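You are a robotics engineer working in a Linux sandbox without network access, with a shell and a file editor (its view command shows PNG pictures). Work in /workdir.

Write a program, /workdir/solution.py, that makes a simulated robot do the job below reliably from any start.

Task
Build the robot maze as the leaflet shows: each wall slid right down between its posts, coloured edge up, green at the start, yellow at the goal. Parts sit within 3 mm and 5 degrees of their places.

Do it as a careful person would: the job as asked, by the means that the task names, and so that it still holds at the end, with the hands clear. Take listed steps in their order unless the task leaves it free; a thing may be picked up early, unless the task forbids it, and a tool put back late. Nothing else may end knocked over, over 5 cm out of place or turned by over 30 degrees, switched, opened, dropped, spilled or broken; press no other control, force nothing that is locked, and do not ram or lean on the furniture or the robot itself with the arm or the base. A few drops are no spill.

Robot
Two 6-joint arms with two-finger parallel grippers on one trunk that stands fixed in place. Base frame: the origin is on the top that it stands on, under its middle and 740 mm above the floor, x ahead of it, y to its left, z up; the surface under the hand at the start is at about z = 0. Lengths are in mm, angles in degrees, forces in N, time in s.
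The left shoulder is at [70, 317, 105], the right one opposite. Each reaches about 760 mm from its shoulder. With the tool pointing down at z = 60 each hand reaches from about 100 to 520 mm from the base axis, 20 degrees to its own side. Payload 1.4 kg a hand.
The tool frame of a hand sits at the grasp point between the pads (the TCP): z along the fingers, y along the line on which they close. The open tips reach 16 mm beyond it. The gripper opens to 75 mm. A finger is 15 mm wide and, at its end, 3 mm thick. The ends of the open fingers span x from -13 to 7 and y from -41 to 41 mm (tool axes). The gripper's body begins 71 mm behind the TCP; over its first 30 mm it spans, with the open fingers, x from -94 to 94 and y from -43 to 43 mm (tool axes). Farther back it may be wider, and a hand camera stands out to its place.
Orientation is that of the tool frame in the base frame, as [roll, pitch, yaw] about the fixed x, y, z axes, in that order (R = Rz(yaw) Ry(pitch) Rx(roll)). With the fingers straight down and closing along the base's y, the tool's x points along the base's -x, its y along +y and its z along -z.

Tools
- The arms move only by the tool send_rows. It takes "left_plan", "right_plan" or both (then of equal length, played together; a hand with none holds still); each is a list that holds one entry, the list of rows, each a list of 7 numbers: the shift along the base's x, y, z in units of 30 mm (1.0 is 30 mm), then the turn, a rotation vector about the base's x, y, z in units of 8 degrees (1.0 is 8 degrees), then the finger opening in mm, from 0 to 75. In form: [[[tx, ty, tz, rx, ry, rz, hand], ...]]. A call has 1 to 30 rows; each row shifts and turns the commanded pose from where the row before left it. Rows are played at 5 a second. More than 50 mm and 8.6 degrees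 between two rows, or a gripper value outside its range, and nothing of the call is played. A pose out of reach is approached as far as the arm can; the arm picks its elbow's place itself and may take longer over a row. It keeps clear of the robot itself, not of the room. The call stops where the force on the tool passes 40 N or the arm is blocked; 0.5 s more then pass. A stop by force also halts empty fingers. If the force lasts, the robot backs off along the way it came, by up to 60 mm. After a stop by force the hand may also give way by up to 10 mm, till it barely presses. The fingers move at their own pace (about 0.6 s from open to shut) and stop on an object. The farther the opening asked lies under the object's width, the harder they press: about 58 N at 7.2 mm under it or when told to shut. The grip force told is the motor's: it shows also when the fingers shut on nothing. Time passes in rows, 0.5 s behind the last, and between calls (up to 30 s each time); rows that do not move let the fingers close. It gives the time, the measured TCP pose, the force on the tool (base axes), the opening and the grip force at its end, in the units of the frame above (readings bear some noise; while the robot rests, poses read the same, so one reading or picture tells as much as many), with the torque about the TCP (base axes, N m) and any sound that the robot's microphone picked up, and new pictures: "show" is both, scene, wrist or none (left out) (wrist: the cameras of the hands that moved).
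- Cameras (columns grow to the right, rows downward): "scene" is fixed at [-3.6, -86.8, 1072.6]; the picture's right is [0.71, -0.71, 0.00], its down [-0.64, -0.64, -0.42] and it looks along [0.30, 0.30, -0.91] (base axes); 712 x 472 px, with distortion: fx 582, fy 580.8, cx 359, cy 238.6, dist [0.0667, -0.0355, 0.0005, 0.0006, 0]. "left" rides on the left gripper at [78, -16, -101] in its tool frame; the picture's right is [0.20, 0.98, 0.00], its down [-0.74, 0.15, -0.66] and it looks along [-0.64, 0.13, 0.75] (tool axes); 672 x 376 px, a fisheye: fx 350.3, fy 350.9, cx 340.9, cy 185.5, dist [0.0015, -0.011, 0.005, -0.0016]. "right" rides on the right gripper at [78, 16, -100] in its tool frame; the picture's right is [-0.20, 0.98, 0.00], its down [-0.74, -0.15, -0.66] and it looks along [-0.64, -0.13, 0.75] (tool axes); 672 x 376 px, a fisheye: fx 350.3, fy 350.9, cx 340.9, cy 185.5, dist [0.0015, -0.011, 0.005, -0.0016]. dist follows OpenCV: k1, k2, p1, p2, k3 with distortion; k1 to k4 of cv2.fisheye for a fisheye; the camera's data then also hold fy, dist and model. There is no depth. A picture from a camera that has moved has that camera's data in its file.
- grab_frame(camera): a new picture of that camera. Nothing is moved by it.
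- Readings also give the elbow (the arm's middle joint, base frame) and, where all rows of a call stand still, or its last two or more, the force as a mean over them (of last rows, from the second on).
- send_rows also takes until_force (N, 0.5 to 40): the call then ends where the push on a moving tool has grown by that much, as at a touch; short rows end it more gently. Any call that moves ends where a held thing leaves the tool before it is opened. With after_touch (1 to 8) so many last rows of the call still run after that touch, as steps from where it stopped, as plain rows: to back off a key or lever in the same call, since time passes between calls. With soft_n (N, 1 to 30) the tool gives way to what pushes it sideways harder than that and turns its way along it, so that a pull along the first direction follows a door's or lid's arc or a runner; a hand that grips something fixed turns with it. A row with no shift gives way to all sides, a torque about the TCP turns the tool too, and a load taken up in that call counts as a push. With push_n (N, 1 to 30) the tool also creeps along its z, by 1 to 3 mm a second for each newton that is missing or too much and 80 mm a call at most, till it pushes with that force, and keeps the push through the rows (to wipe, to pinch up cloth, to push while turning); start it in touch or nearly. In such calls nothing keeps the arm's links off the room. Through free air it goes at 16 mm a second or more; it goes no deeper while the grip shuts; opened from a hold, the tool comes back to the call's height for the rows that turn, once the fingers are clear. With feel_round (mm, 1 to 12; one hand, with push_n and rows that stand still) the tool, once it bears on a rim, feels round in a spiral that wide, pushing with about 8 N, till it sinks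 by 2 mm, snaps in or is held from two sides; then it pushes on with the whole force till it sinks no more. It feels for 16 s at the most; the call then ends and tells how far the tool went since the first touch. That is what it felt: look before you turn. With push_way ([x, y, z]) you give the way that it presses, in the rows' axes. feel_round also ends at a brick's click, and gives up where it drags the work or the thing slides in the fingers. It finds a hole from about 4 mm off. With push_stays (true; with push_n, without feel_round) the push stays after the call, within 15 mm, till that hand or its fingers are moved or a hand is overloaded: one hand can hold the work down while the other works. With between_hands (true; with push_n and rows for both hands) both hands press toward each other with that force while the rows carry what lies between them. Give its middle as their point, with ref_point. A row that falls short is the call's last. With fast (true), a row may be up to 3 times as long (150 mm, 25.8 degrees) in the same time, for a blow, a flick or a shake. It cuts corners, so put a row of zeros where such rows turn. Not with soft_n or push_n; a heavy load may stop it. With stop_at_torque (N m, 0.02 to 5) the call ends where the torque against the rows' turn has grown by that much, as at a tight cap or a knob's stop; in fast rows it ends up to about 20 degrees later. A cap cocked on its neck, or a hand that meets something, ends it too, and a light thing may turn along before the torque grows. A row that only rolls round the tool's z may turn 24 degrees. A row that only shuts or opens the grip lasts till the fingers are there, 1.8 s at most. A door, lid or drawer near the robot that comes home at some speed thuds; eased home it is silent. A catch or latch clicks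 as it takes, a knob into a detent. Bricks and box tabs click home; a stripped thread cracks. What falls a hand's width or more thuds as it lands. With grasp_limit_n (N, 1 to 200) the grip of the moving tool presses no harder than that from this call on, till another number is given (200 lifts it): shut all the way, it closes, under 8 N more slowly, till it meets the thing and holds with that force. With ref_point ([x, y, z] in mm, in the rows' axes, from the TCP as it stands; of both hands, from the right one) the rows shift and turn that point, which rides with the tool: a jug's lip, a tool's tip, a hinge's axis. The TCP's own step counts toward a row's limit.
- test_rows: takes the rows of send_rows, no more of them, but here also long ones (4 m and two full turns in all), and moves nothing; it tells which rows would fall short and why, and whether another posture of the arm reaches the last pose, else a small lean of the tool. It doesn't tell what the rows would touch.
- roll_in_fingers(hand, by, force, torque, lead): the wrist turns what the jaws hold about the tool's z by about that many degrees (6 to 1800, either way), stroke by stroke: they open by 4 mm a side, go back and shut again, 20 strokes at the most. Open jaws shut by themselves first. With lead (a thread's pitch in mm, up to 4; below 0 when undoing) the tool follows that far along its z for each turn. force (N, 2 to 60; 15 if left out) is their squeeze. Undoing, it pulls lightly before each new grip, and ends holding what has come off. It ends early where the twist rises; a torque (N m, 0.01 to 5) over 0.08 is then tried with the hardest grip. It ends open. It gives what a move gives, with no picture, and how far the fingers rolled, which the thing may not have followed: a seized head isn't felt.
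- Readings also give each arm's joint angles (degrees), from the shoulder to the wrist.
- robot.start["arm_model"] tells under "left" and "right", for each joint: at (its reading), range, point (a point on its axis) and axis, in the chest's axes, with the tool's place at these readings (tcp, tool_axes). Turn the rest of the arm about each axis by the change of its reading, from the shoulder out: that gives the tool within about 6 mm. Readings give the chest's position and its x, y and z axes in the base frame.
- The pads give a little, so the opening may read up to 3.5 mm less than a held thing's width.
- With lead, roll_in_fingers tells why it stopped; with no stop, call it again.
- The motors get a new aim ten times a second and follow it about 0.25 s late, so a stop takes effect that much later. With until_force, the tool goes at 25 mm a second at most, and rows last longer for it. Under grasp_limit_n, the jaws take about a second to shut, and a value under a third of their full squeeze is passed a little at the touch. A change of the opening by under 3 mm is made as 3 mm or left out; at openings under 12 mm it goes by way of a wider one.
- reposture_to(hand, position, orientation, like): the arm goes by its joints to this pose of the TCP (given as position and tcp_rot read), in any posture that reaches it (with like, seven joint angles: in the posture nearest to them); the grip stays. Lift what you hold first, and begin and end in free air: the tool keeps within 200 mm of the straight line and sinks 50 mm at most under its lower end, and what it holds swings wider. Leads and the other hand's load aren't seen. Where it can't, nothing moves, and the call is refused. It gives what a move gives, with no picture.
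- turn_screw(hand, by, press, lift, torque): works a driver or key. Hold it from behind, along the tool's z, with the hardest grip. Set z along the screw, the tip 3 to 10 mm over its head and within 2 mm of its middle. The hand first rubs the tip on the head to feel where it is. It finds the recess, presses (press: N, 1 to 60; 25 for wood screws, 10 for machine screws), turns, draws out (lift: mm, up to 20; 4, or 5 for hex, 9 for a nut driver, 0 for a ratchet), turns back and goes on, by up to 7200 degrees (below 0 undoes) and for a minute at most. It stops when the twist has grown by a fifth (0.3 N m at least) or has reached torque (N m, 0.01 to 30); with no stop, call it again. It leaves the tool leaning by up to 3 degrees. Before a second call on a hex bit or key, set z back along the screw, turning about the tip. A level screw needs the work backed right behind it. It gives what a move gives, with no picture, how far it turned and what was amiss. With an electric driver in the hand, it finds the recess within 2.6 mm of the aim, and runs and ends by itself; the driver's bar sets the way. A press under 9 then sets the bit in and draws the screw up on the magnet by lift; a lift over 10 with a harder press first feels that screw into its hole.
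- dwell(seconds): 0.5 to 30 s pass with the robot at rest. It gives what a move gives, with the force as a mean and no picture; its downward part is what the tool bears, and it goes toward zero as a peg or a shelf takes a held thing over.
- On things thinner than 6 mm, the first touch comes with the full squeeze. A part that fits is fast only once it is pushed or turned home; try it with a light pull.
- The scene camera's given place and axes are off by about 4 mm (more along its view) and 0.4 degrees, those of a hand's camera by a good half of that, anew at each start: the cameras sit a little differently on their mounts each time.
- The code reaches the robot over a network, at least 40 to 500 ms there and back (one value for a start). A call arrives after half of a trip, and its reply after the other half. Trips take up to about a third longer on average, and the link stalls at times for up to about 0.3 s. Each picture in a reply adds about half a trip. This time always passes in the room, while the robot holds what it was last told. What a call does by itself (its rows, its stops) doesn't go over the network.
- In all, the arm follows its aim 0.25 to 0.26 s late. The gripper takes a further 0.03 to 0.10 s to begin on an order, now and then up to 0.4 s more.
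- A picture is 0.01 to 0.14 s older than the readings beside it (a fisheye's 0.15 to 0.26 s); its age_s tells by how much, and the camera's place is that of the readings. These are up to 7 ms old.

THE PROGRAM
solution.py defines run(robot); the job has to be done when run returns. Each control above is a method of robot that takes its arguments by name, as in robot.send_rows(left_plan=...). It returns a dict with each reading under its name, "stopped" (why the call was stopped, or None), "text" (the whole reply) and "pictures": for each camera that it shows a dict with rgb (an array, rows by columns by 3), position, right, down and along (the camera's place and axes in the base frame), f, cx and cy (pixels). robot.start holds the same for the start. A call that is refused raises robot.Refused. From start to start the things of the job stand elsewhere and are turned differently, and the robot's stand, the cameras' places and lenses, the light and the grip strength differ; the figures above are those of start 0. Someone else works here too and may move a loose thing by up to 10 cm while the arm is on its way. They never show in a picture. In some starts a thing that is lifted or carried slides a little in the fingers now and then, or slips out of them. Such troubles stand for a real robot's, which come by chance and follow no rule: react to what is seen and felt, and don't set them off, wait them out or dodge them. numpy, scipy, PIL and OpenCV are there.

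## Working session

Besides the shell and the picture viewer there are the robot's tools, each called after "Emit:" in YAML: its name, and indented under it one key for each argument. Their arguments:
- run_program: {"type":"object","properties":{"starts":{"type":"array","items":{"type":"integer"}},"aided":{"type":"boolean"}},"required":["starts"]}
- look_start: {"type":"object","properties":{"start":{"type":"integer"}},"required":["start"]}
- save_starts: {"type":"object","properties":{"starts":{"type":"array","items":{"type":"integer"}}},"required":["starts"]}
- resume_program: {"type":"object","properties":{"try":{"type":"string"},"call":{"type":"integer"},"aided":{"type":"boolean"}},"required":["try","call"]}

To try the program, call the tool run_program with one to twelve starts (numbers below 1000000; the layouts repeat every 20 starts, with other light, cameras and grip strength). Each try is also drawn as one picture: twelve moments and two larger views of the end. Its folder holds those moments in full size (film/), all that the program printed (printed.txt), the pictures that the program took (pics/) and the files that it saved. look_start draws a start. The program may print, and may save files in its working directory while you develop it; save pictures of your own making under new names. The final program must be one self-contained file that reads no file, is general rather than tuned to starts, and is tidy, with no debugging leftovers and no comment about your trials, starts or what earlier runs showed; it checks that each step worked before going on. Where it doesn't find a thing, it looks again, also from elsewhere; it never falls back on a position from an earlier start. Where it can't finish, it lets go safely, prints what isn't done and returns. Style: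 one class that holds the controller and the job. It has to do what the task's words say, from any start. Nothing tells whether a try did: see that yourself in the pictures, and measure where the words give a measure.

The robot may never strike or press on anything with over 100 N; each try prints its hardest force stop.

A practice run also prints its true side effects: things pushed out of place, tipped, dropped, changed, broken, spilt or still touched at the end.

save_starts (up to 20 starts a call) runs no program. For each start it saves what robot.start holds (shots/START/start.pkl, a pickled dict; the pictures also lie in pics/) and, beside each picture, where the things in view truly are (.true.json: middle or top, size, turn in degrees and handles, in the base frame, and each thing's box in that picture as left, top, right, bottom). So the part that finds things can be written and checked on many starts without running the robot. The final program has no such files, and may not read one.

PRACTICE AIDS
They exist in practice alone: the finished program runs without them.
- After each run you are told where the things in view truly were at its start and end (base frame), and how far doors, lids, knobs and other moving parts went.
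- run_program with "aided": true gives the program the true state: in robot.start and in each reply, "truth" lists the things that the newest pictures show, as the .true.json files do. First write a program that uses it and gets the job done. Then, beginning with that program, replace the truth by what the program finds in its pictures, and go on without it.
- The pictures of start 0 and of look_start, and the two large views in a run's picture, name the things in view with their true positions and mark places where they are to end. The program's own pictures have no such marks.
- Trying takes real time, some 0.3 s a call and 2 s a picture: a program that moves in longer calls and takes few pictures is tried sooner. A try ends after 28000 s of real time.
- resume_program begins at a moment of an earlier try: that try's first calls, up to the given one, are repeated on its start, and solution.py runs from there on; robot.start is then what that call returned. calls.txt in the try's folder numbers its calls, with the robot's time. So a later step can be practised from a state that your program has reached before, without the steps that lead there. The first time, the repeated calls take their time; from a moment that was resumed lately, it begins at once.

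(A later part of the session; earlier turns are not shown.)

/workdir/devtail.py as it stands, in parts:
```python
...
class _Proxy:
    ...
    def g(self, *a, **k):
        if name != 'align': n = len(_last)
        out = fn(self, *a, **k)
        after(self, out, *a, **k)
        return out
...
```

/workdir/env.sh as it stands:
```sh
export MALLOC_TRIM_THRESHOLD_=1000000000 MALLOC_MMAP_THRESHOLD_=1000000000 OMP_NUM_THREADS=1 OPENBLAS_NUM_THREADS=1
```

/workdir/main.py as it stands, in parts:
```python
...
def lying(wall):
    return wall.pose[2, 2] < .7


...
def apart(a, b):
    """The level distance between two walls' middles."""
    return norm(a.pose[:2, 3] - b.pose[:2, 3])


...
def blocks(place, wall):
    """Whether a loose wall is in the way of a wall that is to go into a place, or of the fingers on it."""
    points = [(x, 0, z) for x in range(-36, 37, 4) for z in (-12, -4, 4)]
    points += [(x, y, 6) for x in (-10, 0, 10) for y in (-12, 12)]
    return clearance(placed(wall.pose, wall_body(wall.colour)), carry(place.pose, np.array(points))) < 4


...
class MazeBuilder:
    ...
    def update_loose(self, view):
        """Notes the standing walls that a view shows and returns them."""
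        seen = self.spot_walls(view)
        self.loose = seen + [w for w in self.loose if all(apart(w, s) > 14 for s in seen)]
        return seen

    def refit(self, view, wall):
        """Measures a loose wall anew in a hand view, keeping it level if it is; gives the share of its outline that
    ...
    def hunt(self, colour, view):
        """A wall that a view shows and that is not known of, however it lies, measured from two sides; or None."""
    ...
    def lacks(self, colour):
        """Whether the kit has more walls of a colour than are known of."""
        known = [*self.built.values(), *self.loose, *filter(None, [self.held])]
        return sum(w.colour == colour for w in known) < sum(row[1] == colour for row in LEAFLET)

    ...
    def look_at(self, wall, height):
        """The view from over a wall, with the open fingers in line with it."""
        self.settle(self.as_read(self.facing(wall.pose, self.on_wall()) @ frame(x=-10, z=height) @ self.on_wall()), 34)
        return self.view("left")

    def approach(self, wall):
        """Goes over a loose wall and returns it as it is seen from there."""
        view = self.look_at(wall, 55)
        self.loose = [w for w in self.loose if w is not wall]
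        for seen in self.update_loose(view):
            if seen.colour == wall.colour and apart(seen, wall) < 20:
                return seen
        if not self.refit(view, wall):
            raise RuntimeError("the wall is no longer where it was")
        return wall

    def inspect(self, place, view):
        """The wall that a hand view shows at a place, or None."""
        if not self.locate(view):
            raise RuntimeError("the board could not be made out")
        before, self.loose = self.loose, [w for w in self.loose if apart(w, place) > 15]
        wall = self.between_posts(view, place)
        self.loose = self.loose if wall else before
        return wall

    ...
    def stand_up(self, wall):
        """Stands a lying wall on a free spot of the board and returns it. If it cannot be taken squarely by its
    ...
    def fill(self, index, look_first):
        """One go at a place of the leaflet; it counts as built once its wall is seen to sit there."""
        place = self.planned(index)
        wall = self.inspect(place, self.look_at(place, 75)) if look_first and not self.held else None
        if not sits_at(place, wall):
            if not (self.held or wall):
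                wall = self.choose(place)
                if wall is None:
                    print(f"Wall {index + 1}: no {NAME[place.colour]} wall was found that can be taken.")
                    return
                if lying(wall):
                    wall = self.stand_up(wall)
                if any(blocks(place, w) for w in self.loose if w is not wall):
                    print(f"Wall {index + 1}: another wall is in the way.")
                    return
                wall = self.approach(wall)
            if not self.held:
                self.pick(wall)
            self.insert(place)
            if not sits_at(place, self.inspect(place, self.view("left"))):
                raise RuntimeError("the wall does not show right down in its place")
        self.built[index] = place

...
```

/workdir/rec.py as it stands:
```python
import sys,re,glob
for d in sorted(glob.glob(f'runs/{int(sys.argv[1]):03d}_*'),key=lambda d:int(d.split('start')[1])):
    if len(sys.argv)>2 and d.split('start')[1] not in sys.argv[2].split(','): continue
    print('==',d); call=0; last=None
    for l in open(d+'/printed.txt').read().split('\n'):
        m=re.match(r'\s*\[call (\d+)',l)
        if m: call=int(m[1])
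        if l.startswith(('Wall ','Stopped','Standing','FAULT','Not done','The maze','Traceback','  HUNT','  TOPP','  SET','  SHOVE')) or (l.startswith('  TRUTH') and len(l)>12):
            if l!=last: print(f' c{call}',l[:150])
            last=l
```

```bash
cd /workdir && source env.sh && (python rec.py 024 23; python rec.py 024 30) 2>&1 | cut -c1-200 | head -150
```

```text
== runs/024_start23
 c25 FAULT drop from row 7 of 18
 c26 Wall 2: the wall has left the fingers.
 c30   TRUTH [('r', [370.0, 200.0, 60.0], -89.0, 0)]
 c32   HUNT red scene red [366.6 196.5  55.5] yaw -89 tilt 0 pitch -0
 c34 Wall 2: the wall is no longer where it was.
 c38   TRUTH [('r', [370.0, 200.0, 60.0], -90.0, 0)]
 c77 Wall 4: the board or the held wall could not be made out.
 c84   TRUTH [('r', [142.0, 540.0, 108.0], -150.0, 1), ('r', [344.0, 206.0, 16.0], -85.0, 90)]
 c86   HUNT red scene red [338.6 202.5  16.5] yaw -85 tilt 90 pitch 0
 c126 Wall 7: another wall is in the way.
 c162 FAULT drop from row 8 of 17
 c163 Wall 10: the wall has left the fingers.
 c167   TRUTH [('r', [218.0, 193.0, 16.0], -56.0, 90), ('r', [344.0, 206.0, 16.0], -85.0, 90)]
 c169   HUNT red scene red [338.2 202.4  16.7] yaw -85 tilt 90 pitch 0
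 c171   HUNT red scene red [211.7 189.1  15.8] yaw 125 tilt 90 pitch -0
 c187   SET DOWN [237. 227.  29. 129. 123.   0.]
 c191   TOPPLED 0.0
 c191 Wall 10: the wall has left the fingers.
 c204   TRUTH [('r', [436.0, -118.0, 4.0], -152.0, 90), ('r', [344.0, 206.0, 16.0], -85.0, 90)]
 c206   HUNT red scene red [338.4 202.5  16.5] yaw -85 tilt 90 pitch 0
 c206   HUNT red scene None
 c209   TRUTH [('r', [436.0, -118.0, 4.0], -152.0, 90), ('r', [344.0, 206.0, 16.0], -85.0, 90)]
 c209   HUNT red left None
 c209   TRUTH [('r', [436.0, -118.0, 4.0], -152.0, 90), ('r', [344.0, 206.0, 16.0], -85.0, 90)]
 c211   HUNT red scene None
 c213   TRUTH [('r', [436.0, -118.0, 4.0], -152.0, 90), ('r', [344.0, 206.0, 16.0], -85.0, 90)]
 c215   HUNT red left None
 c215   TRUTH [('r', [436.0, -118.0, 4.0], -152.0, 90), ('r', [344.0, 206.0, 16.0], -85.0, 90)]
 c217   HUNT red scene None
 c219   TRUTH [('r', [436.0, -118.0, 4.0], -152.0, 90), ('r', [344.0, 206.0, 16.0], -85.0, 90)]
 c219   HUNT red left None
 c219   TRUTH [('r', [436.0, -118.0, 4.0], -152.0, 90), ('r', [344.0, 206.0, 16.0], -85.0, 90)]
 c219   HUNT red scene None
 c221   TRUTH [('r', [436.0, -118.0, 4.0], -152.0, 90), ('r', [344.0, 206.0, 16.0], -85.0, 90)]
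 c221   HUNT red left None
 c221   TRUTH [('r', [436.0, -118.0, 4.0], -152.0, 90), ('r', [344.0, 206.0, 16.0], -85.0, 90)]
 c223   HUNT red scene None
 c225   TRUTH [('r', [436.0, -118.0, 4.0], -152.0, 90), ('r', [344.0, 206.0, 16.0], -85.0, 90)]
 c225   HUNT red left None
 c225   TRUTH [('r', [436.0, -118.0, 4.0], -152.0, 90), ('r', [344.0, 206.0, 16.0], -85.0, 90)]
 c227   HUNT red scene None
 c227 Wall 10: no red wall was found that can be taken.
 c229   TRUTH [('r', [436.0, -118.0, 4.0], -152.0, 90), ('r', [344.0, 206.0, 16.0], -85.0, 90)]
 c231   HUNT red scene red [338.5 202.5  16.2] yaw -85 tilt 90 pitch 0
 c231   HUNT red scene None
 c234   TRUTH [('r', [436.0, -118.0, 4.0], -152.0, 90), ('r', [344.0, 206.0, 16.0], -85.0, 90)]
 c234   HUNT red left None
 c234   TRUTH [('r', [436.0, -118.0, 4.0], -152.0, 90), ('r', [344.0, 206.0, 16.0], -85.0, 90)]
 c236   HUNT red scene None
 c238   TRUTH [('r', [436.0, -118.0, 4.0], -152.0, 90), ('r', [344.0, 206.0, 16.0], -85.0, 90)]
 c238   HUNT red left None
 c238   TRUTH [('r', [436.0, -118.0, 4.0], -152.0, 90), ('r', [344.0, 206.0, 16.0], -85.0, 90)]
 c240   HUNT red scene None
 c242   TRUTH [('r', [436.0, -118.0, 4.0], -152.0, 90), ('r', [344.0, 206.0, 16.0], -85.0, 90)]
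 c242   HUNT red left None
 c242   TRUTH [('r', [436.0, -118.0, 4.0], -152.0, 90), ('r', [344.0, 206.0, 16.0], -85.0, 90)]
 c242   HUNT red scene None
 c244   TRUTH [('r', [436.0, -118.0, 4.0], -152.0, 90), ('r', [344.0, 206.0, 16.0], -85.0, 90)]
 c244   HUNT red left None
 c244   TRUTH [('r', [436.0, -118.0, 4.0], -152.0, 90), ('r', [344.0, 206.0, 16.0], -85.0, 90)]
 c246   HUNT red scene None
 c248   TRUTH [('r', [436.0, -118.0, 4.0], -152.0, 90), ('r', [344.0, 206.0, 16.0], -85.0, 90)]
 c248   HUNT red left None
 c248   TRUTH [('r', [436.0, -118.0, 4.0], -152.0, 90), ('r', [344.0, 206.0, 16.0], -85.0, 90)]
 c250   HUNT red scene None
 c250 Wall 7: no red wall was found that can be taken.
 c254   TRUTH [('r', [436.0, -118.0, 4.0], -152.0, 90), ('r', [344.0, 206.0, 16.0], -85.0, 90)]
 c254   HUNT red left None
 c254   TRUTH [('r', [436.0, -118.0, 4.0], -152.0, 90), ('r', [344.0, 206.0, 16.0], -85.0, 90)]
 c256   HUNT red scene None
 c258   TRUTH [('r', [436.0, -118.0, 4.0], -152.0, 90), ('r', [344.0, 206.0, 16.0], -85.0, 90)]
 c260   HUNT red left None
 c260   TRUTH [('r', [436.0, -118.0, 4.0], -152.0, 90), ('r', [344.0, 206.0, 16.0], -85.0, 90)]
 c262   HUNT red scene None
 c264   TRUTH [('r', [436.0, -118.0, 4.0], -152.0, 90), ('r', [344.0, 206.0, 16.0], -85.0, 90)]
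 c264   HUNT red left None
 c264   TRUTH [('r', [436.0, -118.0, 4.0], -152.0, 90), ('r', [344.0, 206.0, 16.0], -85.0, 90)]
 c264   HUNT red scene None
 c266   TRUTH [('r', [436.0, -118.0, 4.0], -152.0, 90), ('r', [344.0, 206.0, 16.0], -85.0, 90)]
 c266   HUNT red left None
 c266   TRUTH [('r', [436.0, -118.0, 4.0], -152.0, 90), ('r', [344.0, 206.0, 16.0], -85.0, 90)]
 c268   HUNT red scene None
 c270   TRUTH [('r', [436.0, -118.0, 4.0], -152.0, 90), ('r', [344.0, 206.0, 16.0], -85.0, 90)]
 c270   HUNT red left None
 c270   TRUTH [('r', [436.0, -118.0, 4.0], -152.0, 90), ('r', [344.0, 206.0, 16.0], -85.0, 90)]
 c272   HUNT red scene None
 c272 Wall 10: no red wall was found that can be taken.
 c275 Not done: the red wall at (45, -45) of step 4; the red wall at (-90, -90) of step 6.
== runs/024_start30
 c55 FAULT drop from row 12 of 24
 c56 Wall 4: the wall has left the fingers.
 c60   TRUTH [('r', [364.0, 453.0, 10.0], -179.0, 77)]
 c62   HUNT red scene red [353.8 450.2   9.8] yaw -179 tilt 76 pitch -1
 c114 FAULT drop from row 20 of 24
 c115 Wall 7: the wall has left the fingers.
 c119   TRUTH [('r', [364.0, 453.0, 10.0], -179.0, 77), ('r', [377.0, 217.0, 16.0], -49.0, 90)]
 c121   HUNT red scene red [367.1 215.2  14.8] yaw -49 tilt 90 pitch -0
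 c123   HUNT red scene red [353.8 450.2   9. ] yaw -179 tilt 76 pitch -1
 c138   SET DOWN [ 289.  245.   26. -132. -121.    0.]
 c140   TOPPLED 2.7
 c156   SET DOWN [ 289.  232.   27. -132. -122.    0.]
 c201   TRUTH [('r', [364.0, 453.0, 10.0], -179.0, 77)]
 c209 Wall 10: no red wall was found that can be taken.
 c211   TRUTH [('r', [364.0, 453.0, 10.0], -179.0, 77)]
 c213   HUNT red scene red [353.9 450.1   9.5] yaw 1 tilt 76 pitch 1
 c217   TRUTH [('r', [364.0, 453.0, 10.0], -179.0, 77)]
 c225 Wall 10: no red wall was found that can be taken.
 c228 Not done: the red wall at (-90, -90) of step 6.
```

```bash
cd /workdir && source env.sh && cat > t_top.py <<'E'
import sys,pickle,glob,numpy as np
def load(d):
    f=open(d+'/log.pkl','rb'); out=[]
    while True:
        try: out.append(pickle.load(f))
        except EOFError: break
    return out
for d,a,b in [('runs/024_start20',148,168),('runs/024_start23',186,204)]:
    L=load(d); print(d)
    for i in range(a,b):
        n,kw,r=L[i]
        rows=kw.get('left_plan',[[]])[0]
        print(i,n,len(rows),rows and rows[-1][6],r['time'],r['left_position'],r['left_tcp_rot'],r['left_opening'],r['left_gripper_force'],r['stopped'],r.get('sound'), [ (t['centre'],t['yaw'],t['tilt']) for t in r.get('truth',[]) if 'wall' in t['name'] and t['tilt']>3])
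        if 'thud' in r['text']: print('   ',r['text'][:300])
E
python t_top.py; grep -h -c TOPPLED runs/0[12]*/printed.txt | paste -sd+ | bc; grep -H "TOPPLED" runs/0[12]*/printed.txt | awk '{print $1,$3}' | sort | awk '{c[$2]++} END{for(k in c) print k,c[k]}' | sort -n
```

```text
runs/024_start20
148 send_rows 2 41.0 427.8 [287.2, 246.2, 29.1] [179.6, -0.9, 92.7] 41.0 0.0 None None [([288.0, 235.0, 16.0], 90.0, 90)]
149 send_rows 5 41.0 429.5 [284.5, 247.5, 63.4] [-179.3, -1.4, 92.6] 41.0 0.2 None None [([288.0, 235.0, 16.0], 90.0, 90)]
150 send_rows 10 40.0 432.7 [286.2, 234.5, 80.1] [179.5, -0.7, 92.5] 41.0 0.0 None None [([288.0, 235.0, 16.0], 90.0, 90)]
151 send_rows 9 40.0 435.4 [287.8, 234.0, 63.3] [179.6, -0.2, 92.7] 41.0 0.1 None None [([288.0, 235.0, 16.0], 90.0, 90)]
152 send_rows 10 40.0 438.2 [288.7, 233.3, 62.8] [179.7, -0.7, 92.1] 41.0 0.0 None None [([288.0, 235.0, 16.0], 90.0, 90)]
153 send_rows 6 40.0 440.3 [289.0, 232.1, 32.0] [179.4, -0.6, 92.1] 41.0 0.1 None None [([288.0, 235.0, 16.0], 90.0, 90)]
154 send_rows 1 40.0 441.1 [289.0, 231.7, 28.5] [179.4, -0.6, 92.2] 41.0 0.4 None None [([288.0, 235.0, 16.0], 90.0, 90)]
155 send_rows 1 40.0 441.9 [289.2, 232.1, 28.3] [179.4, -0.6, 92.2] 41.0 0.2 None None [([288.0, 235.0, 16.0], 90.0, 90)]
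156 send_rows 1 40.0 442.7 [289.2, 232.1, 28.3] [179.4, -0.6, 92.2] 41.0 0.6 None None [([288.0, 235.0, 16.0], 90.0, 90)]
157 send_rows 4 0.0 444.3 [286.9, 232.4, 28.3] [179.6, -0.8, 92.3] 31.0 57.8 None None [([288.0, 235.0, 16.0], 90.0, 90)]
158 send_rows 6 0.0 446.3 [285.1, 233.3, 61.8] [-179.7, -1.2, 92.2] 31.0 58.1 None None [([286.0, 236.0, 49.0], 90.0, 89)]
159 send_rows 30 0.0 453.1 [312.0, -24.8, 262.8] [-101.2, 0.0, -145.0] 31.0 57.6 None None [([312.0, -37.0, 253.0], -146.0, 12)]
160 send_rows 7 0.0 455.1 [345.4, -75.2, 319.8] [-62.9, 0.3, -145.3] 31.0 58.1 None None [([347.0, -89.0, 317.0], -144.0, 26)]
161 send_rows 4 37.0 456.7 [345.5, -75.4, 319.6] [-62.7, 0.2, -145.2] 36.8 0.0 None None [([328.0, -80.0, 4.0], -14.0, 92)]
    time: 456.7
left_position: [345.5, -75.4, 319.6]
left_tcp_rot: [-62.7, 0.2, -145.2]
left_force: [-1.2, 2.3, 0.5]
left_mean force: [-2.36, 2.96, 0.7]
left_torque: [0.06, 0.01, -0.01]
left_opening: 36.8
left_gripper_force: 0.0
left_joint angles: [43.9, 10.0, 0.0, 131.9, -79.7, 79.8, 95.1]
left_elbow: 
162 send_rows 4 0.0 458.3 [345.5, -75.4, 319.7] [-62.7, 0.3, -145.2] 0.0 44.8 None None [([328.0, -81.0, 4.0], -14.0, 90)]
163 send_rows 16 0.0 462.2 [238.8, 72.7, 128.7] [-179.7, -0.5, -144.8] 0.0 44.8 None None [([328.0, -81.0, 4.0], -14.0, 90)]
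164 send_rows 2 20.0 463.9 [239.0, 72.6, 128.5] [-179.7, -0.5, -144.8] 19.8 0.1 None None [([328.0, -81.0, 4.0], -14.0, 90)]
165 send_rows 1 20.0 464.7 [239.0, 72.6, 128.5] [-179.7, -0.5, -144.8] 19.8 0.1 None None [([328.0, -81.0, 4.0], -14.0, 90)]
166 send_rows 25 34.0 470.6 [190.0, 543.3, 128.8] [178.2, -0.1, -147.5] 33.9 0.2 None None [([328.0, -81.0, 4.0], -14.0, 90)]
0.0 3
2.4 1
2.5 1
2.6 3
2.7 15
2.8 6
2.9 6
3.0 9
3.1 3
3.2 2
3.3 2
3.8 1
4.0 1Traceback (most recent call last):
  File "/workdir/t_top.py", line 13, in <module>
    print(i,n,len(rows),rows and rows[-1][6],r['time'],r['left_position'],r['left_tcp_rot'],r['left_opening'],r['left_gripper_force'],r['stopped'],r.get('sound'), [ (t['centre'],t['yaw'],t['tilt']) for t in r.get('truth',[]) if 'wall' in t['name'] and t['tilt']>3])
                                             ~^^^^^^^^
KeyError: 'time'
bash: bc: command not found
```

```bash
cd /workdir && source env.sh && cat > t_top.py <<'E'
import sys,pickle,glob,numpy as np,re
from scipy.spatial.transform import Rotation as R
def load(d):
    f=open(d+'/log.pkl','rb'); out=[]
    while True:
        try:
            n,kw,r=pickle.load(f); r.pop('pictures',None); out.append((n,kw,r))
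        except EOFError: break
    return out
for d in sorted(glob.glob('runs/0[12]*')):
    try: t=open(d+'/printed.txt').read()
    except: continue
    if 'TOPPLED' not in t: continue
    ls=t.split('\n'); g=[ls[i-1].strip()[8:50]+' -> '+l.strip()[8:] for i,l in enumerate(ls) if 'TOPPLED' in l]
    try: L=load(d)
    except Exception as e: continue
    k=0
    for i,(n,kw,r) in enumerate(L):
        rows=kw.get('left_plan',[[]])[0]
        if rows and rows[-1][6]==37 and r['left_position'][2]>250:
            p=L[i-1][2]
            w=[(t['centre'],t['yaw'],t['tilt']) for t in p.get('truth',[]) if 'wall' in t['name'] and t['centre'][2]>200]
            w2=[(t['centre'],t['yaw'],t['tilt']) for t in r.get('truth',[]) if 'wall' in t['name'] and t['centre'][2]>200]
            rot=R.from_euler('xyz',p['left_tcp_rot'],degrees=True).as_matrix()
            dd=np.round(rot.T@(np.array(w2[0][0])-w[0][0]),0) if w and w2 else None
            print(d[5:],g[min(k,len(g)-1)],p['left_tcp_rot'],w and w[0][1:],w2 and w2[0][1:],dd,L[i+1][2]['left_opening']); k+=1
E
python t_top.py
```

```text
017_start0 30.8 [-2.2 -0.3  0.2  0.6  0.6  0. ] [-0.8 -> 2.6 [-63.0, 0.4, -145.5] (36.0, 27) (38.0, 119) [  5.  19. -60.] 2.6
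017_start1 30.8 [-1.3  0.   2.4 -0.2  0.1  0.2] [0.4, -> 3.0 [63.6, 0.7, 35.3] (-144.0, 25) (-145.0, 118) [  1. -17. -54.] 3.0
017_start1 30.8 [-1.   0.6  3.   0.   0.1  0.3] [0.1, -> 2.7 [-62.7, 0.5, -145.5] (36.0, 25) (35.0, 119) [  1.  16. -58.] 2.7
017_start3 30.8 [-2.7  1.   4.1  0.2  0.7  0.4] [0.1, -> 2.8 [-62.7, 0.3, -145.2] (34.0, 25) (33.0, 119) [ -2.  15. -59.] 2.8
017_start5 31.0 [-0.8 -0.4  2.5  0.3  0.2  0.1] [-1.1 -> 2.6 [-62.6, 0.5, -145.5] (-145.0, 26) (-146.0, 120) [  1.  16. -61.] 2.6
017_start5 31.4 [-5.5 -0.6  3.4 -0.1  0.6 -0.3] [1.8, -> 3.0 [62.4, 0.3, 34.7] (34.0, 34) (34.0, 120) [  1. -18. -57.] 3.0
017_start7 31.2 [-1.9 -1.1  1.5 -0.2  0.6  0.2] [3.3, -> 3.0 [61.9, 0.8, 34.8] (33.0, 34) (33.0, 122) [  2. -17. -59.] 3.0
017_start7 30.8 [-1.3 -0.3  1.7  0.2  0.2  0.4] [1.3, -> 2.7 [-63.0, 0.4, -145.5] (33.0, 27) (32.0, 120) [  0.  17. -60.] 2.7
018_start10 30.9 [ 0.6 -0.9  1.3  0.2 -0.3  0.1] [0.0, -> 3.3 [63.5, 0.6, 35.8] (33.0, 26) (36.0, 119) [  6. -16. -59.] 3.3
018_start10 30.9 [ 0.1 -0.2 -0.5  0.4  0.1  0.1] [1.9, -> 3.3 [63.1, 1.0, 35.8] (-149.0, 26) (-141.0, 118) [  7. -18. -58.] 3.3
018_start11 31.0 [-1.2 -0.2  1.9 -0.   0.2  0.4] [2.0, -> 2.9 [-63.1, 0.3, -145.4] (35.0, 28) (32.0, 121) [  1.  18. -59.] 2.9
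018_start12 30.8 [ 0.3 -0.9  0.9  0.1  0.3  0.2] [-0.2 -> 2.8 [-62.8, 0.4, -145.5] (35.0, 23) (34.0, 117) [  1.  14. -62.] 2.8
018_start12 30.8 [-0.4 -0.1  0.5  0.4  0.   0.5] [1.5, -> 2.8 [62.1, 0.8, 34.9] (-145.0, 21) (-150.0, 117) [  2. -12. -59.] 2.8
018_start13 30.8 [-0.2 -0.5 -0.7  0.   0.1  0.3] [-0.3 -> 2.7 [-62.7, 0.6, -145.3] (-145.0, 29) (-147.0, 122) [  1.  18. -60.] 2.7
018_start13 30.8 [-0.3 -0.  -0.7  0.1  0.2  0. ] [0.0, -> 3.1 [63.2, 0.7, 35.4] (-146.0, 28) (-145.0, 121) [  3. -18. -62.] 3.1
018_start14 30.9 [ 0.2 -0.8  1.8  0.1 -0.1 -0. ] [1.8, -> 3.0 [63.1, 0.8, 35.6] (-146.0, 29) (-145.0, 122) [  1. -19. -59.] 3.0
018_start14 30.9 [ 0.3 -0.2  2.1  0.5  0.1  0.3] [0.1, -> 4.0 [-63.1, 0.4, -145.6] (35.0, 29) (17.0, 119) [  3.  20. -59.] 4.0
018_start15 30.9 [-1.6  0.   1.2  0.3  0.1  0.3] [-0.4 -> 2.7 [-62.7, 0.4, -145.7] (-143.0, 25) (-143.0, 119) [  4.  14. -59.] 2.7
018_start15 30.9 [ 1.2 -0.2  1.2  0.1 -0.  -0.2] [2.2, -> 2.9 [63.3, 0.7, 35.6] (-144.0, 24) (-145.0, 118) [ -3. -14. -56.] 2.9
018_start2 30.8 [-2.4  0.8  3.2  0.3  0.4  0.4] [-3.5 -> 2.5 [-62.5, 0.9, -145.5] (36.0, 25) (35.0, 118) [  4.  14. -61.] 2.5
018_start4 30.9 [-0.6 -1.   1.9  0.1  0.2  0. ] [-0.1 -> 3.0 [63.1, 1.1, 35.6] (36.0, 25) (34.0, 118) [ -2. -16. -58.] 3.0
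018_start8 31.2 [ 0.3  0.2  0.1  0.7  0.1 -0. ] [-0.5 -> 2.4 [-64.0, 0.0, -144.5] (35.0, 28) (36.0, 120) [  2.  18. -58.] 2.4
018_start8 30.8 [-1.3  0.1  1.   0.3  0.2  0.1] [-0.5 -> 2.8 [-62.7, 0.6, -145.3] (35.0, 28) (34.0, 122) [  3.  19. -59.] 2.8
019_start1 30.8 [-0.2 -0.9  3.1  0.   0.   0.4] [2.4, -> 2.7 [-62.6, 0.4, -145.6] (35.0, 26) (35.0, 119) [  1.  15. -60.] 2.7
019_start1 31.2 [ 0.1 -1.1 -0.8 -0.   0.3  0. ] [0.8, -> 2.7 [-63.2, 0.7, -145.5] (-143.0, 23) (-145.0, 119) [  2.  16. -58.] 2.7
019_start16 31.1 [ 1.  -1.  -0.7  0.2  0.5  0.2] [1.9, -> 2.7 [-64.2, 0.5, -144.9] (-144.0, 24) (-144.0, 118) [  1.  15. -56.] 2.7
019_start16 30.9 [ 1.4 -0.5  2.4  0.  -0.3  0. ] [2.3, -> 2.7 [62.3, 0.7, 34.9] (35.0, 26) (34.0, 120) [ -1. -19. -59.] 2.7
019_start17 30.9 [-0.4 -3.8  4.7 -0.7  0.2  0.3] [1.8, -> 2.7 [-63.4, 0.1, -145.6] (34.0, 30) (33.0, 124) [ -1.  21. -58.] 2.7
019_start18 30.9 [-0.2 -1.1 -0.2  0.  -0.   0.1] [0.5, -> 3.1 [63.6, 1.1, 35.3] (-143.0, 27) (-144.0, 121) [ -2. -20. -60.] 3.1
019_start19 30.9 [-1.  -0.2 -0.7  0.1 -0.  -0.1] [-0.8 -> 2.7 [62.9, 0.4, 35.5] (35.0, 27) (32.0, 119) [ -1. -18. -59.] 2.7
019_start20 31.0 [-0.7 -0.3  0.6  0.4  0.3  0.2] [-0.2 -> 3.2 [63.1, 1.0, 35.8] (35.0, 26) (34.0, 120) [ -2. -15. -58.] 3.2
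019_start20 31.0 [ 1.7 -1.2  2.5 -0.  -0.1 -0.4] [2.5, -> 2.9 [62.4, 0.4, 35.3] (36.0, 27) (37.0, 120) [ -1. -16. -59.] 2.9
019_start3 30.8 [-0.8 -0.4  4.5  0.5  0.1  0.2] [-0.1 -> 3.0 [-63.1, 0.7, -145.6] (-146.0, 24) (-151.0, 118) [ -0.  14. -59.] 3.0
019_start3 31.1 [-0.1  0.  -0.8  0.5 -0.   0.5] [0.9, -> 3.2 [63.0, 0.9, 35.6] (-148.0, 25) (-142.0, 118) [  5. -17. -55.] 3.2
019_start5 31.0 [ 1.5  0.7  1.9  0.2 -0.   0.2] [-0.9 -> 3.0 [62.8, 1.2, 35.8] (35.0, 26) (35.0, 119) [  2. -16. -60.] 3.0
019_start5 31.0 [-0.4  0.4  3.2  0.2  0.2  0.3] [0.5, -> 3.0 [62.7, 1.1, 35.8] (35.0, 26) (40.0, 119) [  2. -16. -56.] 3.0
019_start5 31.0 [-1.9 -1.2  2.6  0.4  0.   0. ] [0.4, -> 2.6 [-62.7, 0.5, -145.5] (35.0, 26) (35.0, 119) [  0.  15. -60.] 2.6
019_start7 30.8 [-0.7 -1.4  1.5  0.   0.1 -0.1] [1.9, -> 2.7 [-62.8, 0.6, -145.2] (-147.0, 27) (-147.0, 120) [  1.  16. -61.] 2.7
019_start7 31.2 [ 0.1 -2.1  0.7 -0.   0.1 -0.1] [1.7, -> 3.0 [62.1, 0.5, 35.7] (-146.0, 28) (-144.0, 121) [  2. -17. -60.] 3.0
022_start14 30.9 [ 0.2 -2.9  2.  -0.2  0.   0. ] [0.5, -> 2.7 [-64.0, 0.0, -145.0] (-145.0, 28) (-146.0, 121) [  1.  20. -59.] 2.7
022_start14 30.9 [ 0.6  0.1  2.4 -0.  -0.2 -0.1] [4.5, -> 3.1 [-63.7, 0.3, -144.8] (35.0, 28) (29.0, 121) [  2.  19. -59.] 3.1
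024_start20 31.0 [-1.1  0.2  1.7  0.3 -0.1  0.1] [0.6, -> 2.9 [62.9, 0.1, 34.6] (-145.0, 27) (-147.0, 119) [ -3. -17. -59.] 2.9
024_start20 31.0 [-2.5 -1.2  2.6  0.1  0.2  0. ] [1.2, -> 0.0 [-62.9, 0.3, -145.3] (-144.0, 26) [] None 0.0
024_start21 30.9 [ 0.1  0.4  1.8 -0.1 -0.2  0.2] [1.4, -> 2.9 [63.0, 1.0, 35.6] (35.0, 25) (36.0, 119) [  1. -17. -59.] 2.9
024_start23 30.9 [-1.3 -0.6  1.7  0.1  0.2 -0.1] [-1.7 -> 0.0 [63.4, 0.7, 35.5] (-147.0, 24) [] None 0.0
024_start25 30.8 [-0.5  0.5  3.5  0.   0.1  0. ] [0.8, -> 2.7 [-63.0, 0.7, -145.3] (35.0, 26) (33.0, 119) [  1.  15. -60.] 2.7
024_start26 30.8 [0.2 0.3 1.  0.2 0.2 0.1] [0.8, 2.4,  -> 2.8 [-63.6, 0.7, -145.1] (-145.0, 24) (-149.0, 117) [ -1.  18. -60.] 2.8
024_start26 30.8 [-1.  -0.1  1.8 -0.   0.4  0.2] [0.2, -> 2.8 [-62.6, 0.5, -145.4] (35.0, 25) (33.0, 119) [  1.  14. -60.] 2.8
024_start27 30.9 [-2.3 -1.7  3.3  0.3  0.3  0.2] [1.2, -> 2.7 [-62.8, 0.6, -145.3] (34.0, 27) (33.0, 120) [  1.  18. -60.] 2.7
024_start28 31.0 [ 0.1 -1.4  3.6  0.5 -0.2  0.2] [0.5, -> 0.0 [63.3, 1.1, 35.9] (35.0, 28) [] None 0.0
024_start28 31.0 [-1.3  2.3  4.7  0.  -0.2  0.1] [1.6, -> 2.9 [61.6, 1.0, 35.2] (35.0, 29) (35.0, 122) [  1. -18. -59.] 2.9
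024_start29 31.0 [-1.9  0.1  2.2  0.2  0.4  0.1] [-1.6 -> 3.8 [63.3, 0.4, 35.6] (-147.0, 20) (-147.0, 114) [  3. -12. -50.] 3.8
024_start30 30.9 [-1.4 -0.   1.7 -0.   0.1  0.2] [0.7, -> 2.7 [-62.9, 0.4, -145.4] (33.0, 27) (33.0, 120) [ -3.  18. -60.] 2.7
```

```bash
cd /workdir && diff main_v5.py main.py | grep -n -i -E "topple|WALL_HEIGHT \+ 5|arc" ; source env.sh; python rec.py 024 28 | cut -c1-160; cat runs/024_start20/calls.txt | sed -n 155,165p | cut -c1-200
```

```text
2:> A wall that has fallen over is searched for and stood up again first.
275:>     def search(self, colour, views, near=None):
303:>         pose, views = self.search(colour, [view]), []
311:>         pose = self.search(colour, views, pose)
346:>         tipped = np.degrees(np.arctan2(wall.pose[2, 1], wall.pose[2, 2]))
466:>     def topple(self, side):
471:>         arc = self.reachable(self.line(start, outward @ frame(480, 0, 325, ry=-118) @ frame(rz=-90 * side) @ DOWN))
472:>         self.play(self.route(start) + arc + arc[-1:] * 2)
474:>             self.play([self.aim] * 4, WALL_HEIGHT + 5)
478:>         self.play(arc[::-1] + [start])
495:>                     self.topple(np.sign(inv(grip)[1, 2]))
== runs/024_start28
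 c17 Wall 1: the wall did not enter its grooves.
 c49 FAULT drop from row 1 of 16
 c50 Wall 3: the wall has left the fingers.
 c56   HUNT red scene None
 c176 FAULT drop from row 5 of 30
 c178 Wall 10: the wall has left the fingers.
 c182   TRUTH [('r', [218.0, 477.0, 14.0], -89.0, 121)]
 c184   HUNT red scene red [231.8 481.4  16.1] yaw -89 tilt 120 pitch -1
 c206   SET DOWN [ 288.  235.   26. -126. -126.    0.]
 c210   TOPPLED 0.0
 c210 Wall 10: the wall has left the fingers.
 c227   HUNT red scene None
 c230   HUNT red left None
 c232   HUNT red scene None
 c234   TRUTH [('r', [357.0, -47.0, 4.0], -173.0, 90)]
 c236   HUNT red left None
 c236   TRUTH [('r', [357.0, -47.0, 4.0], -173.0, 90)]
 c238   HUNT red scene None
 c240   TRUTH [('r', [357.0, -47.0, 4.0], -173.0, 90)]
 c242   HUNT red left red [370.5 -44.5   4.4] yaw 7 tilt 90 pitch -0
 c242   TRUTH [('r', [357.0, -47.0, 4.0], -173.0, 90)]
 c246   TOPPLED 2.9
 c264   SET DOWN [ 288.  234.   25. -126. -126.    0.]
 c286 The maze is built.
155 441.9 s send_rows
156 442.7 s send_rows
157 444.3 s send_rows
158 446.3 s send_rows
159 453.1 s send_rows
160 455.1 s send_rows
161 456.7 s send_rows
162 458.3 s send_rows
163 462.2 s send_rows
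164 463.9 s send_rows
165 464.7 s send_rows
```

```bash
cd /workdir && source env.sh && python - <<'E'
import pickle
for s in (20,23,28):
    f=open(f'runs/024_start{s}/log.pkl','rb'); i=0
    while True:
        try: n,kw,r=pickle.load(f)
        except EOFError: break
        rows=kw.get('left_plan',[[]])[0]
        if rows and rows[-1][6]==37 and r['left_position'][2]>250: print(s,i,r['time'],r['left_opening'],[ (t['centre'],t['yaw'],t['tilt']) for t in r.get('truth',[]) if 'wall' in t['name'] and t['tilt']>3])
        i+=1
E
cat > solution.py <<'E'
def run(robot):
    def show(r):
        print(r['time'], r['left_opening'], [(t['centre'], t['yaw'], t['tilt']) for t in r.get('truth', []) if 'wall' in t['name'] and t['tilt'] > 3])
    show(robot.start)
    show(robot.send_rows(left_plan=[[[0, 0, 0, 0, 0, 0, 0]]], show='wrist'))
    for g in (32, 35, 38):
        show(robot.send_rows(left_plan=[[[0, 0, 0, 0, 0, 0, g]] * 2], show='wrist'))
    show(robot.send_rows(left_plan=[[[0, 0, 0, 0, 0, 0, 0]] * 4], show='wrist'))
E
```

```text
20 36 156.7 36.8 [([318.0, -51.0, 276.0], -147.0, 119)]
20 161 456.7 36.8 [([328.0, -80.0, 4.0], -14.0, 92)]
23 197 594.9 36.9 [([436.0, -118.0, 4.0], -152.0, 90), ([344.0, 206.0, 16.0], -85.0, 90)]
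28 218 547.9 36.7 [([357.0, -47.0, 4.0], -173.0, 90)]
28 255 706.8 36.7 [([313.0, -44.0, 276.0], 35.0, 122)]
```

Emit:
resume_program:
  try: "024_start20"
  call: 160
  aided: true

```text
start 20: the program ran to its end; ended at 461 s after 5 calls; force stops 0; side effects: none; picture: runs/025_start20/film.png
truly, at the start (base frame, mm): red-topped wall middle [238.0, 506.0, 23.0], turned -90.0 degrees; red-topped wall middle [284.0, 54.0, 23.0], turned -90.0 degrees; red-topped wall middle [330.0, 506.0, 23.0], turned -90.0 degrees; red-topped wall middle [376.0, 54.0, 23.0], turned -90.0 degrees; yellow-topped wall middle [284.0, 506.0, 23.0], turned -90.0 degrees; green-topped wall middle [330.0, 54.0, 23.0], turned -90.0 degrees; red-topped wall middle [395.0, 473.0, 23.0], turned 98.0 degrees; red-topped wall middle [422.0, 506.0, 23.0], turned -90.0 degrees; red-topped wall middle [238.0, 54.0, 23.0], turned -90.0 degrees; red-topped wall middle [422.0, 54.0, 23.0], turned -90.0 degrees; red scrap tray middle [315.0, -185.0, 13.0], turned -90.0 degrees; new servo middle [275.0, -470.0, 24.0], turned -82.0 degrees; leaflet middle [587.0, -450.0, 133.0], turned -90.0 degrees; burnt servo middle [405.0, -565.0, 24.0], turned -102.0 degrees; scanner head middle [284.0, -565.0, 19.0], turned -75.0 degrees
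truly, at the end (base frame, mm): red-topped wall middle [306.0, -6.0, 8.0], turned 1.0 degrees; red-topped wall middle [375.0, 415.0, 28.0], turned -179.0 degrees; red-topped wall middle [376.0, 54.0, 23.0], turned -90.0 degrees; yellow-topped wall middle [420.0, 190.0, 28.0], turned -90.0 degrees; green-topped wall middle [286.0, 415.0, 28.0], turned 0.0 degrees; red-topped wall middle [420.0, 370.0, 28.0], turned 90.0 degrees; red-topped wall middle [420.0, 280.0, 28.0], turned 91.0 degrees; red-topped wall middle [238.0, 54.0, 23.0], turned -90.0 degrees; red-topped wall middle [422.0, 54.0, 23.0], turned -90.0 degrees; red scrap tray middle [315.0, -190.0, 13.0], turned -88.0 degrees; new servo middle [275.0, -470.0, 24.0], turned -82.0 degrees; leaflet middle [587.0, -450.0, 133.0], turned -90.0 degrees; burnt servo middle [405.0, -565.0, 24.0], turned -102.0 degrees; scanner head middle [284.0, -565.0, 19.0], turned -75.0 degrees
455.1 31.0 [([347.0, -89.0, 317.0], -144.0, 26)]
455.9 31.0 [([347.0, -89.0, 317.0], -144.0, 26)]
457.5 32.0 [([306.0, -6.0, 8.0], 1.0, 103)]
458.6 34.9 [([306.0, -6.0, 8.0], 1.0, 103)]
459.6 37.8 [([306.0, -6.0, 8.0], 1.0, 103)]
461.2 0.0 [([306.0, -6.0, 8.0], 1.0, 103)]
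```

```bash
cd /workdir && python - <<'E'
s=open('main.py').read()
old=s[s.index('    def approach(self, wall):'):s.index('    def inspect(self, place, view):')]
new='''    def approach(self, wall):
        """Goes over a loose wall, once it stands, and returns it as it is seen from there."""
        for _ in range(3):
            if lying(wall):
                wall = self.stand_up(wall)
            view = self.look_at(wall, 55)
            self.loose = [w for w in self.loose if w is not wall]
            for seen in self.update_loose(view):
                if seen.colour == wall.colour and apart(seen, wall) < 20:
                    return seen
            if self.refit(view, wall):
                return wall
            wall = self.lacks(wall.colour) and self.hunt(wall.colour, view)
            if not wall:
                break
            self.loose.append(wall)
        raise RuntimeError("the wall is no longer where it was")

'''
s=s.replace(old,new)
old='''                if lying(wall):
                    wall = self.stand_up(wall)
                if any(blocks(place, w) for w in self.loose if w is not wall):
                    print(f"Wall {index + 1}: another wall is in the way.")
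                    return
                wall = self.approach(wall)
'''
new='''                wall = self.approach(wall)
                if any(blocks(place, w) for w in self.loose if w is not wall):
                    print(f"Wall {index + 1}: another wall is in the way.")
                    return
'''
assert old in s
s=s.replace(old,new)
open('main.py','w').write(s)
E
cat main.py devtail.py faults2.py > solution.py; python -c "import ast;ast.parse(open('solution.py').read())"
```

```text
(no output)
```

Emit:
run_program:
  starts: [20,23,31,32,34,35,36,37,38,39]
  aided: true

```text
start 20: the program ran to its end; ended at 933 s after 296 calls; force stops 0; side effects: none; picture: runs/026_start20/film.png
truly, at the start (base frame, mm): red-topped wall middle [238.0, 506.0, 23.0], turned -90.0 degrees; red-topped wall middle [284.0, 54.0, 23.0], turned -90.0 degrees; red-topped wall middle [330.0, 506.0, 23.0], turned -90.0 degrees; red-topped wall middle [376.0, 54.0, 23.0], turned -90.0 degrees; yellow-topped wall middle [284.0, 506.0, 23.0], turned -90.0 degrees; green-topped wall middle [330.0, 54.0, 23.0], turned -90.0 degrees; red-topped wall middle [395.0, 473.0, 23.0], turned 98.0 degrees; red-topped wall middle [422.0, 506.0, 23.0], turned -90.0 degrees; red-topped wall middle [238.0, 54.0, 23.0], turned -90.0 degrees; red-topped wall middle [422.0, 54.0, 23.0], turned -90.0 degrees; red scrap tray middle [315.0, -185.0, 13.0], turned -90.0 degrees; new servo middle [275.0, -470.0, 24.0], turned -82.0 degrees; leaflet middle [587.0, -450.0, 133.0], turned -90.0 degrees; burnt servo middle [405.0, -565.0, 24.0], turned -102.0 degrees; scanner head middle [284.0, -565.0, 19.0], turned -75.0 degrees
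truly, at the end (base frame, mm): red-topped wall middle [285.0, 325.0, 28.0], turned -179.0 degrees; red-topped wall middle [307.0, -212.0, 20.0], turned 65.0 degrees; red-topped wall middle [375.0, 415.0, 28.0], turned -179.0 degrees; red-topped wall middle [375.0, 235.0, 28.0], turned 0.0 degrees; yellow-topped wall middle [420.0, 190.0, 28.0], turned 90.0 degrees; green-topped wall middle [285.0, 415.0, 28.0], turned 0.0 degrees; red-topped wall middle [420.0, 370.0, 28.0], turned -90.0 degrees; red-topped wall middle [420.0, 280.0, 28.0], turned 90.0 degrees; red-topped wall middle [285.0, 145.0, 28.0], turned 0.0 degrees; red-topped wall middle [240.0, 280.0, 28.0], turned -90.0 degrees; red scrap tray middle [315.0, -187.0, 13.0], turned -90.0 degrees; new servo middle [275.0, -470.0, 24.0], turned -82.0 degrees; leaflet middle [587.0, -450.0, 133.0], turned -90.0 degrees; burnt servo middle [405.0, -565.0, 24.0], turned -102.0 degrees; scanner head middle [284.0, -565.0, 19.0], turned -75.0 degrees
                                                                                                                                                                                                                                                                                                                                                                                                                                                                                                                                                                                                                                                                                                                                                                                                                                                                                                                                                                                                                                                                                                                                                                                                                                                                                                                                                                                                                                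                                                                                                                                                                                                                                                                                                                                                                                                                                                                                                                                                                                                                                                                                                                                                                                                                                                                                                                                                                                                                                                                                                                                                  
real 650 cpu 174

start 23: the program ran to its end; ended at 793 s after 247 calls; force stops 0; side effects: none; picture: runs/026_start23/film.png
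truly, at the start (base frame, mm): red-topped wall middle [188.0, 506.0, 23.0], turned -90.0 degrees; red-topped wall middle [234.0, 54.0, 23.0], turned -90.0 degrees; red-topped wall middle [280.0, 506.0, 23.0], turned -90.0 degrees; red-topped wall middle [326.0, 54.0, 23.0], turned -90.0 degrees; yellow-topped wall middle [234.0, 506.0, 23.0], turned -90.0 degrees; green-topped wall middle [280.0, 54.0, 23.0], turned -90.0 degrees; red-topped wall middle [326.0, 506.0, 23.0], turned -90.0 degrees; red-topped wall middle [372.0, 506.0, 23.0], turned -90.0 degrees; red-topped wall middle [188.0, 54.0, 23.0], turned -90.0 degrees; red-topped wall middle [372.0, 54.0, 23.0], turned -90.0 degrees; leaflet middle [537.0, -450.0, 133.0], turned -90.0 degrees; red scrap tray middle [265.0, -185.0, 13.0], turned -90.0 degrees; new servo middle [225.0, -470.0, 24.0], turned -82.0 degrees; burnt servo middle [355.0, -565.0, 24.0], turned -102.0 degrees; scanner head middle [234.0, -565.0, 19.0], turned -75.0 degrees
truly, at the end (base frame, mm): red-topped wall middle [235.0, 325.0, 28.0], turned -180.0 degrees; red-topped wall middle [235.0, 145.0, 28.0], turned 0.0 degrees; red-topped wall middle [190.0, 190.0, 28.0], turned 90.0 degrees; red-topped wall middle [325.0, 235.0, 28.0], turned 0.0 degrees; yellow-topped wall middle [370.0, 190.0, 28.0], turned 90.0 degrees; green-topped wall middle [235.0, 415.0, 28.0], turned 0.0 degrees; red-topped wall middle [326.0, 506.0, 23.0], turned -90.0 degrees; red-topped wall middle [370.0, 401.0, 28.0], turned -172.0 degrees; red-topped wall middle [190.0, 280.0, 28.0], turned -89.0 degrees; red-topped wall middle [370.0, 280.0, 28.0], turned -90.0 degrees; leaflet middle [537.0, -450.0, 133.0], turned -90.0 degrees; red scrap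 tray middle [265.0, -185.0, 13.0], turned -90.0 degrees; new servo middle [225.0, -470.0, 24.0], turned -82.0 degrees; burnt servo middle [355.0, -565.0, 24.0], turned -102.0 degrees; scanner head middle [234.0, -565.0, 19.0], turned -75.0 degrees
                                                                                                                                                                                                                                                                                                                                                                                                                                                                                                                                                                                                                                                                                                                                                                                                                                                                                                                                                                                                                                                                                                                                                                                                                                                                                                                                                                                                                                                                                                                                                                                                                                                                                                                                                                                                                                                                                                                                                                                                                                                                                                                                                                                                                                       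                                                                                                                                                                                                                                                                                                                                            
real 480 cpu 83

start 31: the program ran to its end; ended at 827 s after 255 calls; force stops 0; side effects: none; picture: runs/026_start31/film.png
truly, at the start (base frame, mm): red-topped wall middle [238.0, 506.0, 23.0], turned -90.0 degrees; red-topped wall middle [284.0, 54.0, 23.0], turned -90.0 degrees; red-topped wall middle [330.0, 506.0, 23.0], turned -90.0 degrees; red-topped wall middle [376.0, 54.0, 23.0], turned -90.0 degrees; yellow-topped wall middle [284.0, 506.0, 23.0], turned -90.0 degrees; green-topped wall middle [330.0, 54.0, 23.0], turned -90.0 degrees; red-topped wall middle [376.0, 506.0, 23.0], turned -90.0 degrees; red-topped wall middle [422.0, 506.0, 23.0], turned -90.0 degrees; red-topped wall middle [238.0, 54.0, 23.0], turned -90.0 degrees; red-topped wall middle [422.0, 54.0, 23.0], turned -90.0 degrees; red scrap tray middle [315.0, -185.0, 13.0], turned -90.0 degrees; new servo middle [275.0, -470.0, 24.0], turned -82.0 degrees; leaflet middle [587.0, -450.0, 133.0], turned -90.0 degrees; burnt servo middle [405.0, -565.0, 24.0], turned -102.0 degrees; scanner head middle [284.0, -565.0, 19.0], turned -75.0 degrees
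truly, at the end (base frame, mm): red-topped wall middle [285.0, 325.0, 28.0], turned -179.0 degrees; red-topped wall middle [285.0, 145.0, 28.0], turned 0.0 degrees; red-topped wall middle [375.0, 415.0, 28.0], turned -180.0 degrees; red-topped wall middle [375.0, 235.0, 28.0], turned 0.0 degrees; yellow-topped wall middle [420.0, 190.0, 28.0], turned 90.0 degrees; green-topped wall middle [285.0, 415.0, 28.0], turned 1.0 degrees; red-topped wall middle [420.0, 370.0, 28.0], turned -90.0 degrees; red-topped wall middle [420.0, 280.0, 28.0], turned 90.0 degrees; red-topped wall middle [240.0, 280.0, 28.0], turned -90.0 degrees; red-topped wall middle [169.0, 202.0, 4.0], turned -104.0 degrees; red scrap tray middle [315.0, -185.0, 13.0], turned -90.0 degrees; new servo middle [275.0, -470.0, 24.0], turned -82.0 degrees; leaflet middle [587.0, -450.0, 133.0], turned -90.0 degrees; burnt servo middle [405.0, -565.0, 24.0], turned -102.0 degrees; scanner head middle [284.0, -565.0, 19.0], turned -75.0 degrees
                                                                                                                                                                                                                                                                                                                                                                                                                                                                                                                                                                                                                                                                                                                                                                                                                                                                                                                                                                                                                                                                                                                                                                                                                                                                                                                                                                                                                                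                                                                                                                                                                                                                                                                                                                                                                                                                                                                                                                                                                                                                                                                                                                                                                                                                                                                                                                                                                                                                                                                                                                                                  
real 599 cpu 155

start 32: the program ran to its end; ended at 663 s after 239 calls; force stops 0; side effects: none; picture: runs/026_start32/film.png
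truly, at the start (base frame, mm): red-topped wall middle [238.0, 506.0, 23.0], turned -90.0 degrees; red-topped wall middle [284.0, 54.0, 23.0], turned -90.0 degrees; red-topped wall middle [330.0, 506.0, 23.0], turned -90.0 degrees; red-topped wall middle [376.0, 54.0, 23.0], turned -90.0 degrees; yellow-topped wall middle [284.0, 506.0, 23.0], turned -90.0 degrees; green-topped wall middle [330.0, 54.0, 23.0], turned -90.0 degrees; red-topped wall middle [376.0, 506.0, 23.0], turned -90.0 degrees; red-topped wall middle [422.0, 506.0, 23.0], turned -90.0 degrees; red-topped wall middle [238.0, 54.0, 23.0], turned -90.0 degrees; red-topped wall middle [422.0, 54.0, 23.0], turned -90.0 degrees; red scrap tray middle [315.0, -185.0, 13.0], turned -90.0 degrees; new servo middle [275.0, -470.0, 24.0], turned -82.0 degrees; leaflet middle [587.0, -450.0, 133.0], turned -90.0 degrees; burnt servo middle [405.0, -565.0, 24.0], turned -102.0 degrees; scanner head middle [284.0, -565.0, 19.0], turned -75.0 degrees
truly, at the end (base frame, mm): red-topped wall middle [240.0, 280.0, 28.0], turned 90.0 degrees; red-topped wall middle [285.0, 145.0, 28.0], turned 0.0 degrees; red-topped wall middle [285.0, 325.0, 28.0], turned -180.0 degrees; red-topped wall middle [375.0, 235.0, 28.0], turned 0.0 degrees; yellow-topped wall middle [420.0, 190.0, 28.0], turned 90.0 degrees; green-topped wall middle [285.0, 415.0, 28.0], turned 0.0 degrees; red-topped wall middle [375.0, 415.0, 28.0], turned -180.0 degrees; red-topped wall middle [420.0, 370.0, 28.0], turned -90.0 degrees; red-topped wall middle [240.0, 190.0, 28.0], turned -90.0 degrees; red-topped wall middle [420.0, 280.0, 28.0], turned 90.0 degrees; red scrap tray middle [315.0, -185.0, 13.0], turned -90.0 degrees; new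 servo middle [275.0, -470.0, 24.0], turned -82.0 degrees; leaflet middle [587.0, -450.0, 133.0], turned -90.0 degrees; burnt servo middle [405.0, -565.0, 24.0], turned -102.0 degrees; scanner head middle [284.0, -565.0, 19.0], turned -75.0 degrees
                                                                                                                                                                                                                                                                                                                                                                                                                                                                                                                                                                                                                                                                                                                                                                                                                                                                                                                                                                                                                                                                                                                                                                                                                                                                                                                                                                                                                                                                                                                                                                                                                                                                                                                                                                                                                                                                                                                                                                                                                                                                                                                                                                                                                                       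                                                                                                                                                                                                                                                                                                                                            
real 406 cpu 45

start 34: the program ran to its end; ended at 597 s after 237 calls; force stops 0; side effects: none; picture: runs/026_start34/film.png
truly, at the start (base frame, mm): red-topped wall middle [188.0, 506.0, 23.0], turned -90.0 degrees; red-topped wall middle [234.0, 54.0, 23.0], turned -90.0 degrees; red-topped wall middle [280.0, 506.0, 23.0], turned -90.0 degrees; red-topped wall middle [326.0, 54.0, 23.0], turned -90.0 degrees; yellow-topped wall middle [234.0, 506.0, 23.0], turned -90.0 degrees; green-topped wall middle [280.0, 54.0, 23.0], turned -90.0 degrees; red-topped wall middle [326.0, 506.0, 23.0], turned -90.0 degrees; red-topped wall middle [372.0, 506.0, 23.0], turned -90.0 degrees; red-topped wall middle [188.0, 54.0, 23.0], turned -90.0 degrees; red-topped wall middle [372.0, 54.0, 23.0], turned -90.0 degrees; leaflet middle [537.0, -450.0, 133.0], turned -90.0 degrees; red scrap tray middle [265.0, -185.0, 13.0], turned -90.0 degrees; new servo middle [225.0, -470.0, 24.0], turned -82.0 degrees; burnt servo middle [355.0, -565.0, 24.0], turned -102.0 degrees; scanner head middle [234.0, -565.0, 19.0], turned -75.0 degrees
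truly, at the end (base frame, mm): red-topped wall middle [235.0, 325.0, 28.0], turned -180.0 degrees; red-topped wall middle [235.0, 145.0, 28.0], turned 0.0 degrees; red-topped wall middle [325.0, 415.0, 28.0], turned -179.0 degrees; red-topped wall middle [325.0, 235.0, 28.0], turned 0.0 degrees; yellow-topped wall middle [370.0, 190.0, 28.0], turned 90.0 degrees; green-topped wall middle [235.0, 415.0, 28.0], turned 0.0 degrees; red-topped wall middle [370.0, 370.0, 28.0], turned -90.0 degrees; red-topped wall middle [370.0, 280.0, 28.0], turned 90.0 degrees; red-topped wall middle [190.0, 280.0, 28.0], turned -90.0 degrees; red-topped wall middle [190.0, 190.0, 28.0], turned -90.0 degrees; leaflet middle [537.0, -450.0, 133.0], turned -90.0 degrees; red scrap tray middle [265.0, -185.0, 13.0], turned -90.0 degrees; new servo middle [225.0, -470.0, 24.0], turned -82.0 degrees; burnt servo middle [355.0, -565.0, 24.0], turned -102.0 degrees; scanner head middle [234.0, -565.0, 19.0], turned -75.0 degrees
                                                                                                                                                                                                                                                                                                                                                                                                                                                                                                                                                                                                                                                                                                                                                                                                                                                                                                                                                                                                                                                                                                                                                                                                                                                                                                                                                                                                                                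                                                                                                                                                                                                                                                                                                                                                                                                                                                                                                                                                                                                                                                                                                                                                                                                                                                                                                                                                                                                                                                                                                                                                   
real 392 cpu 43

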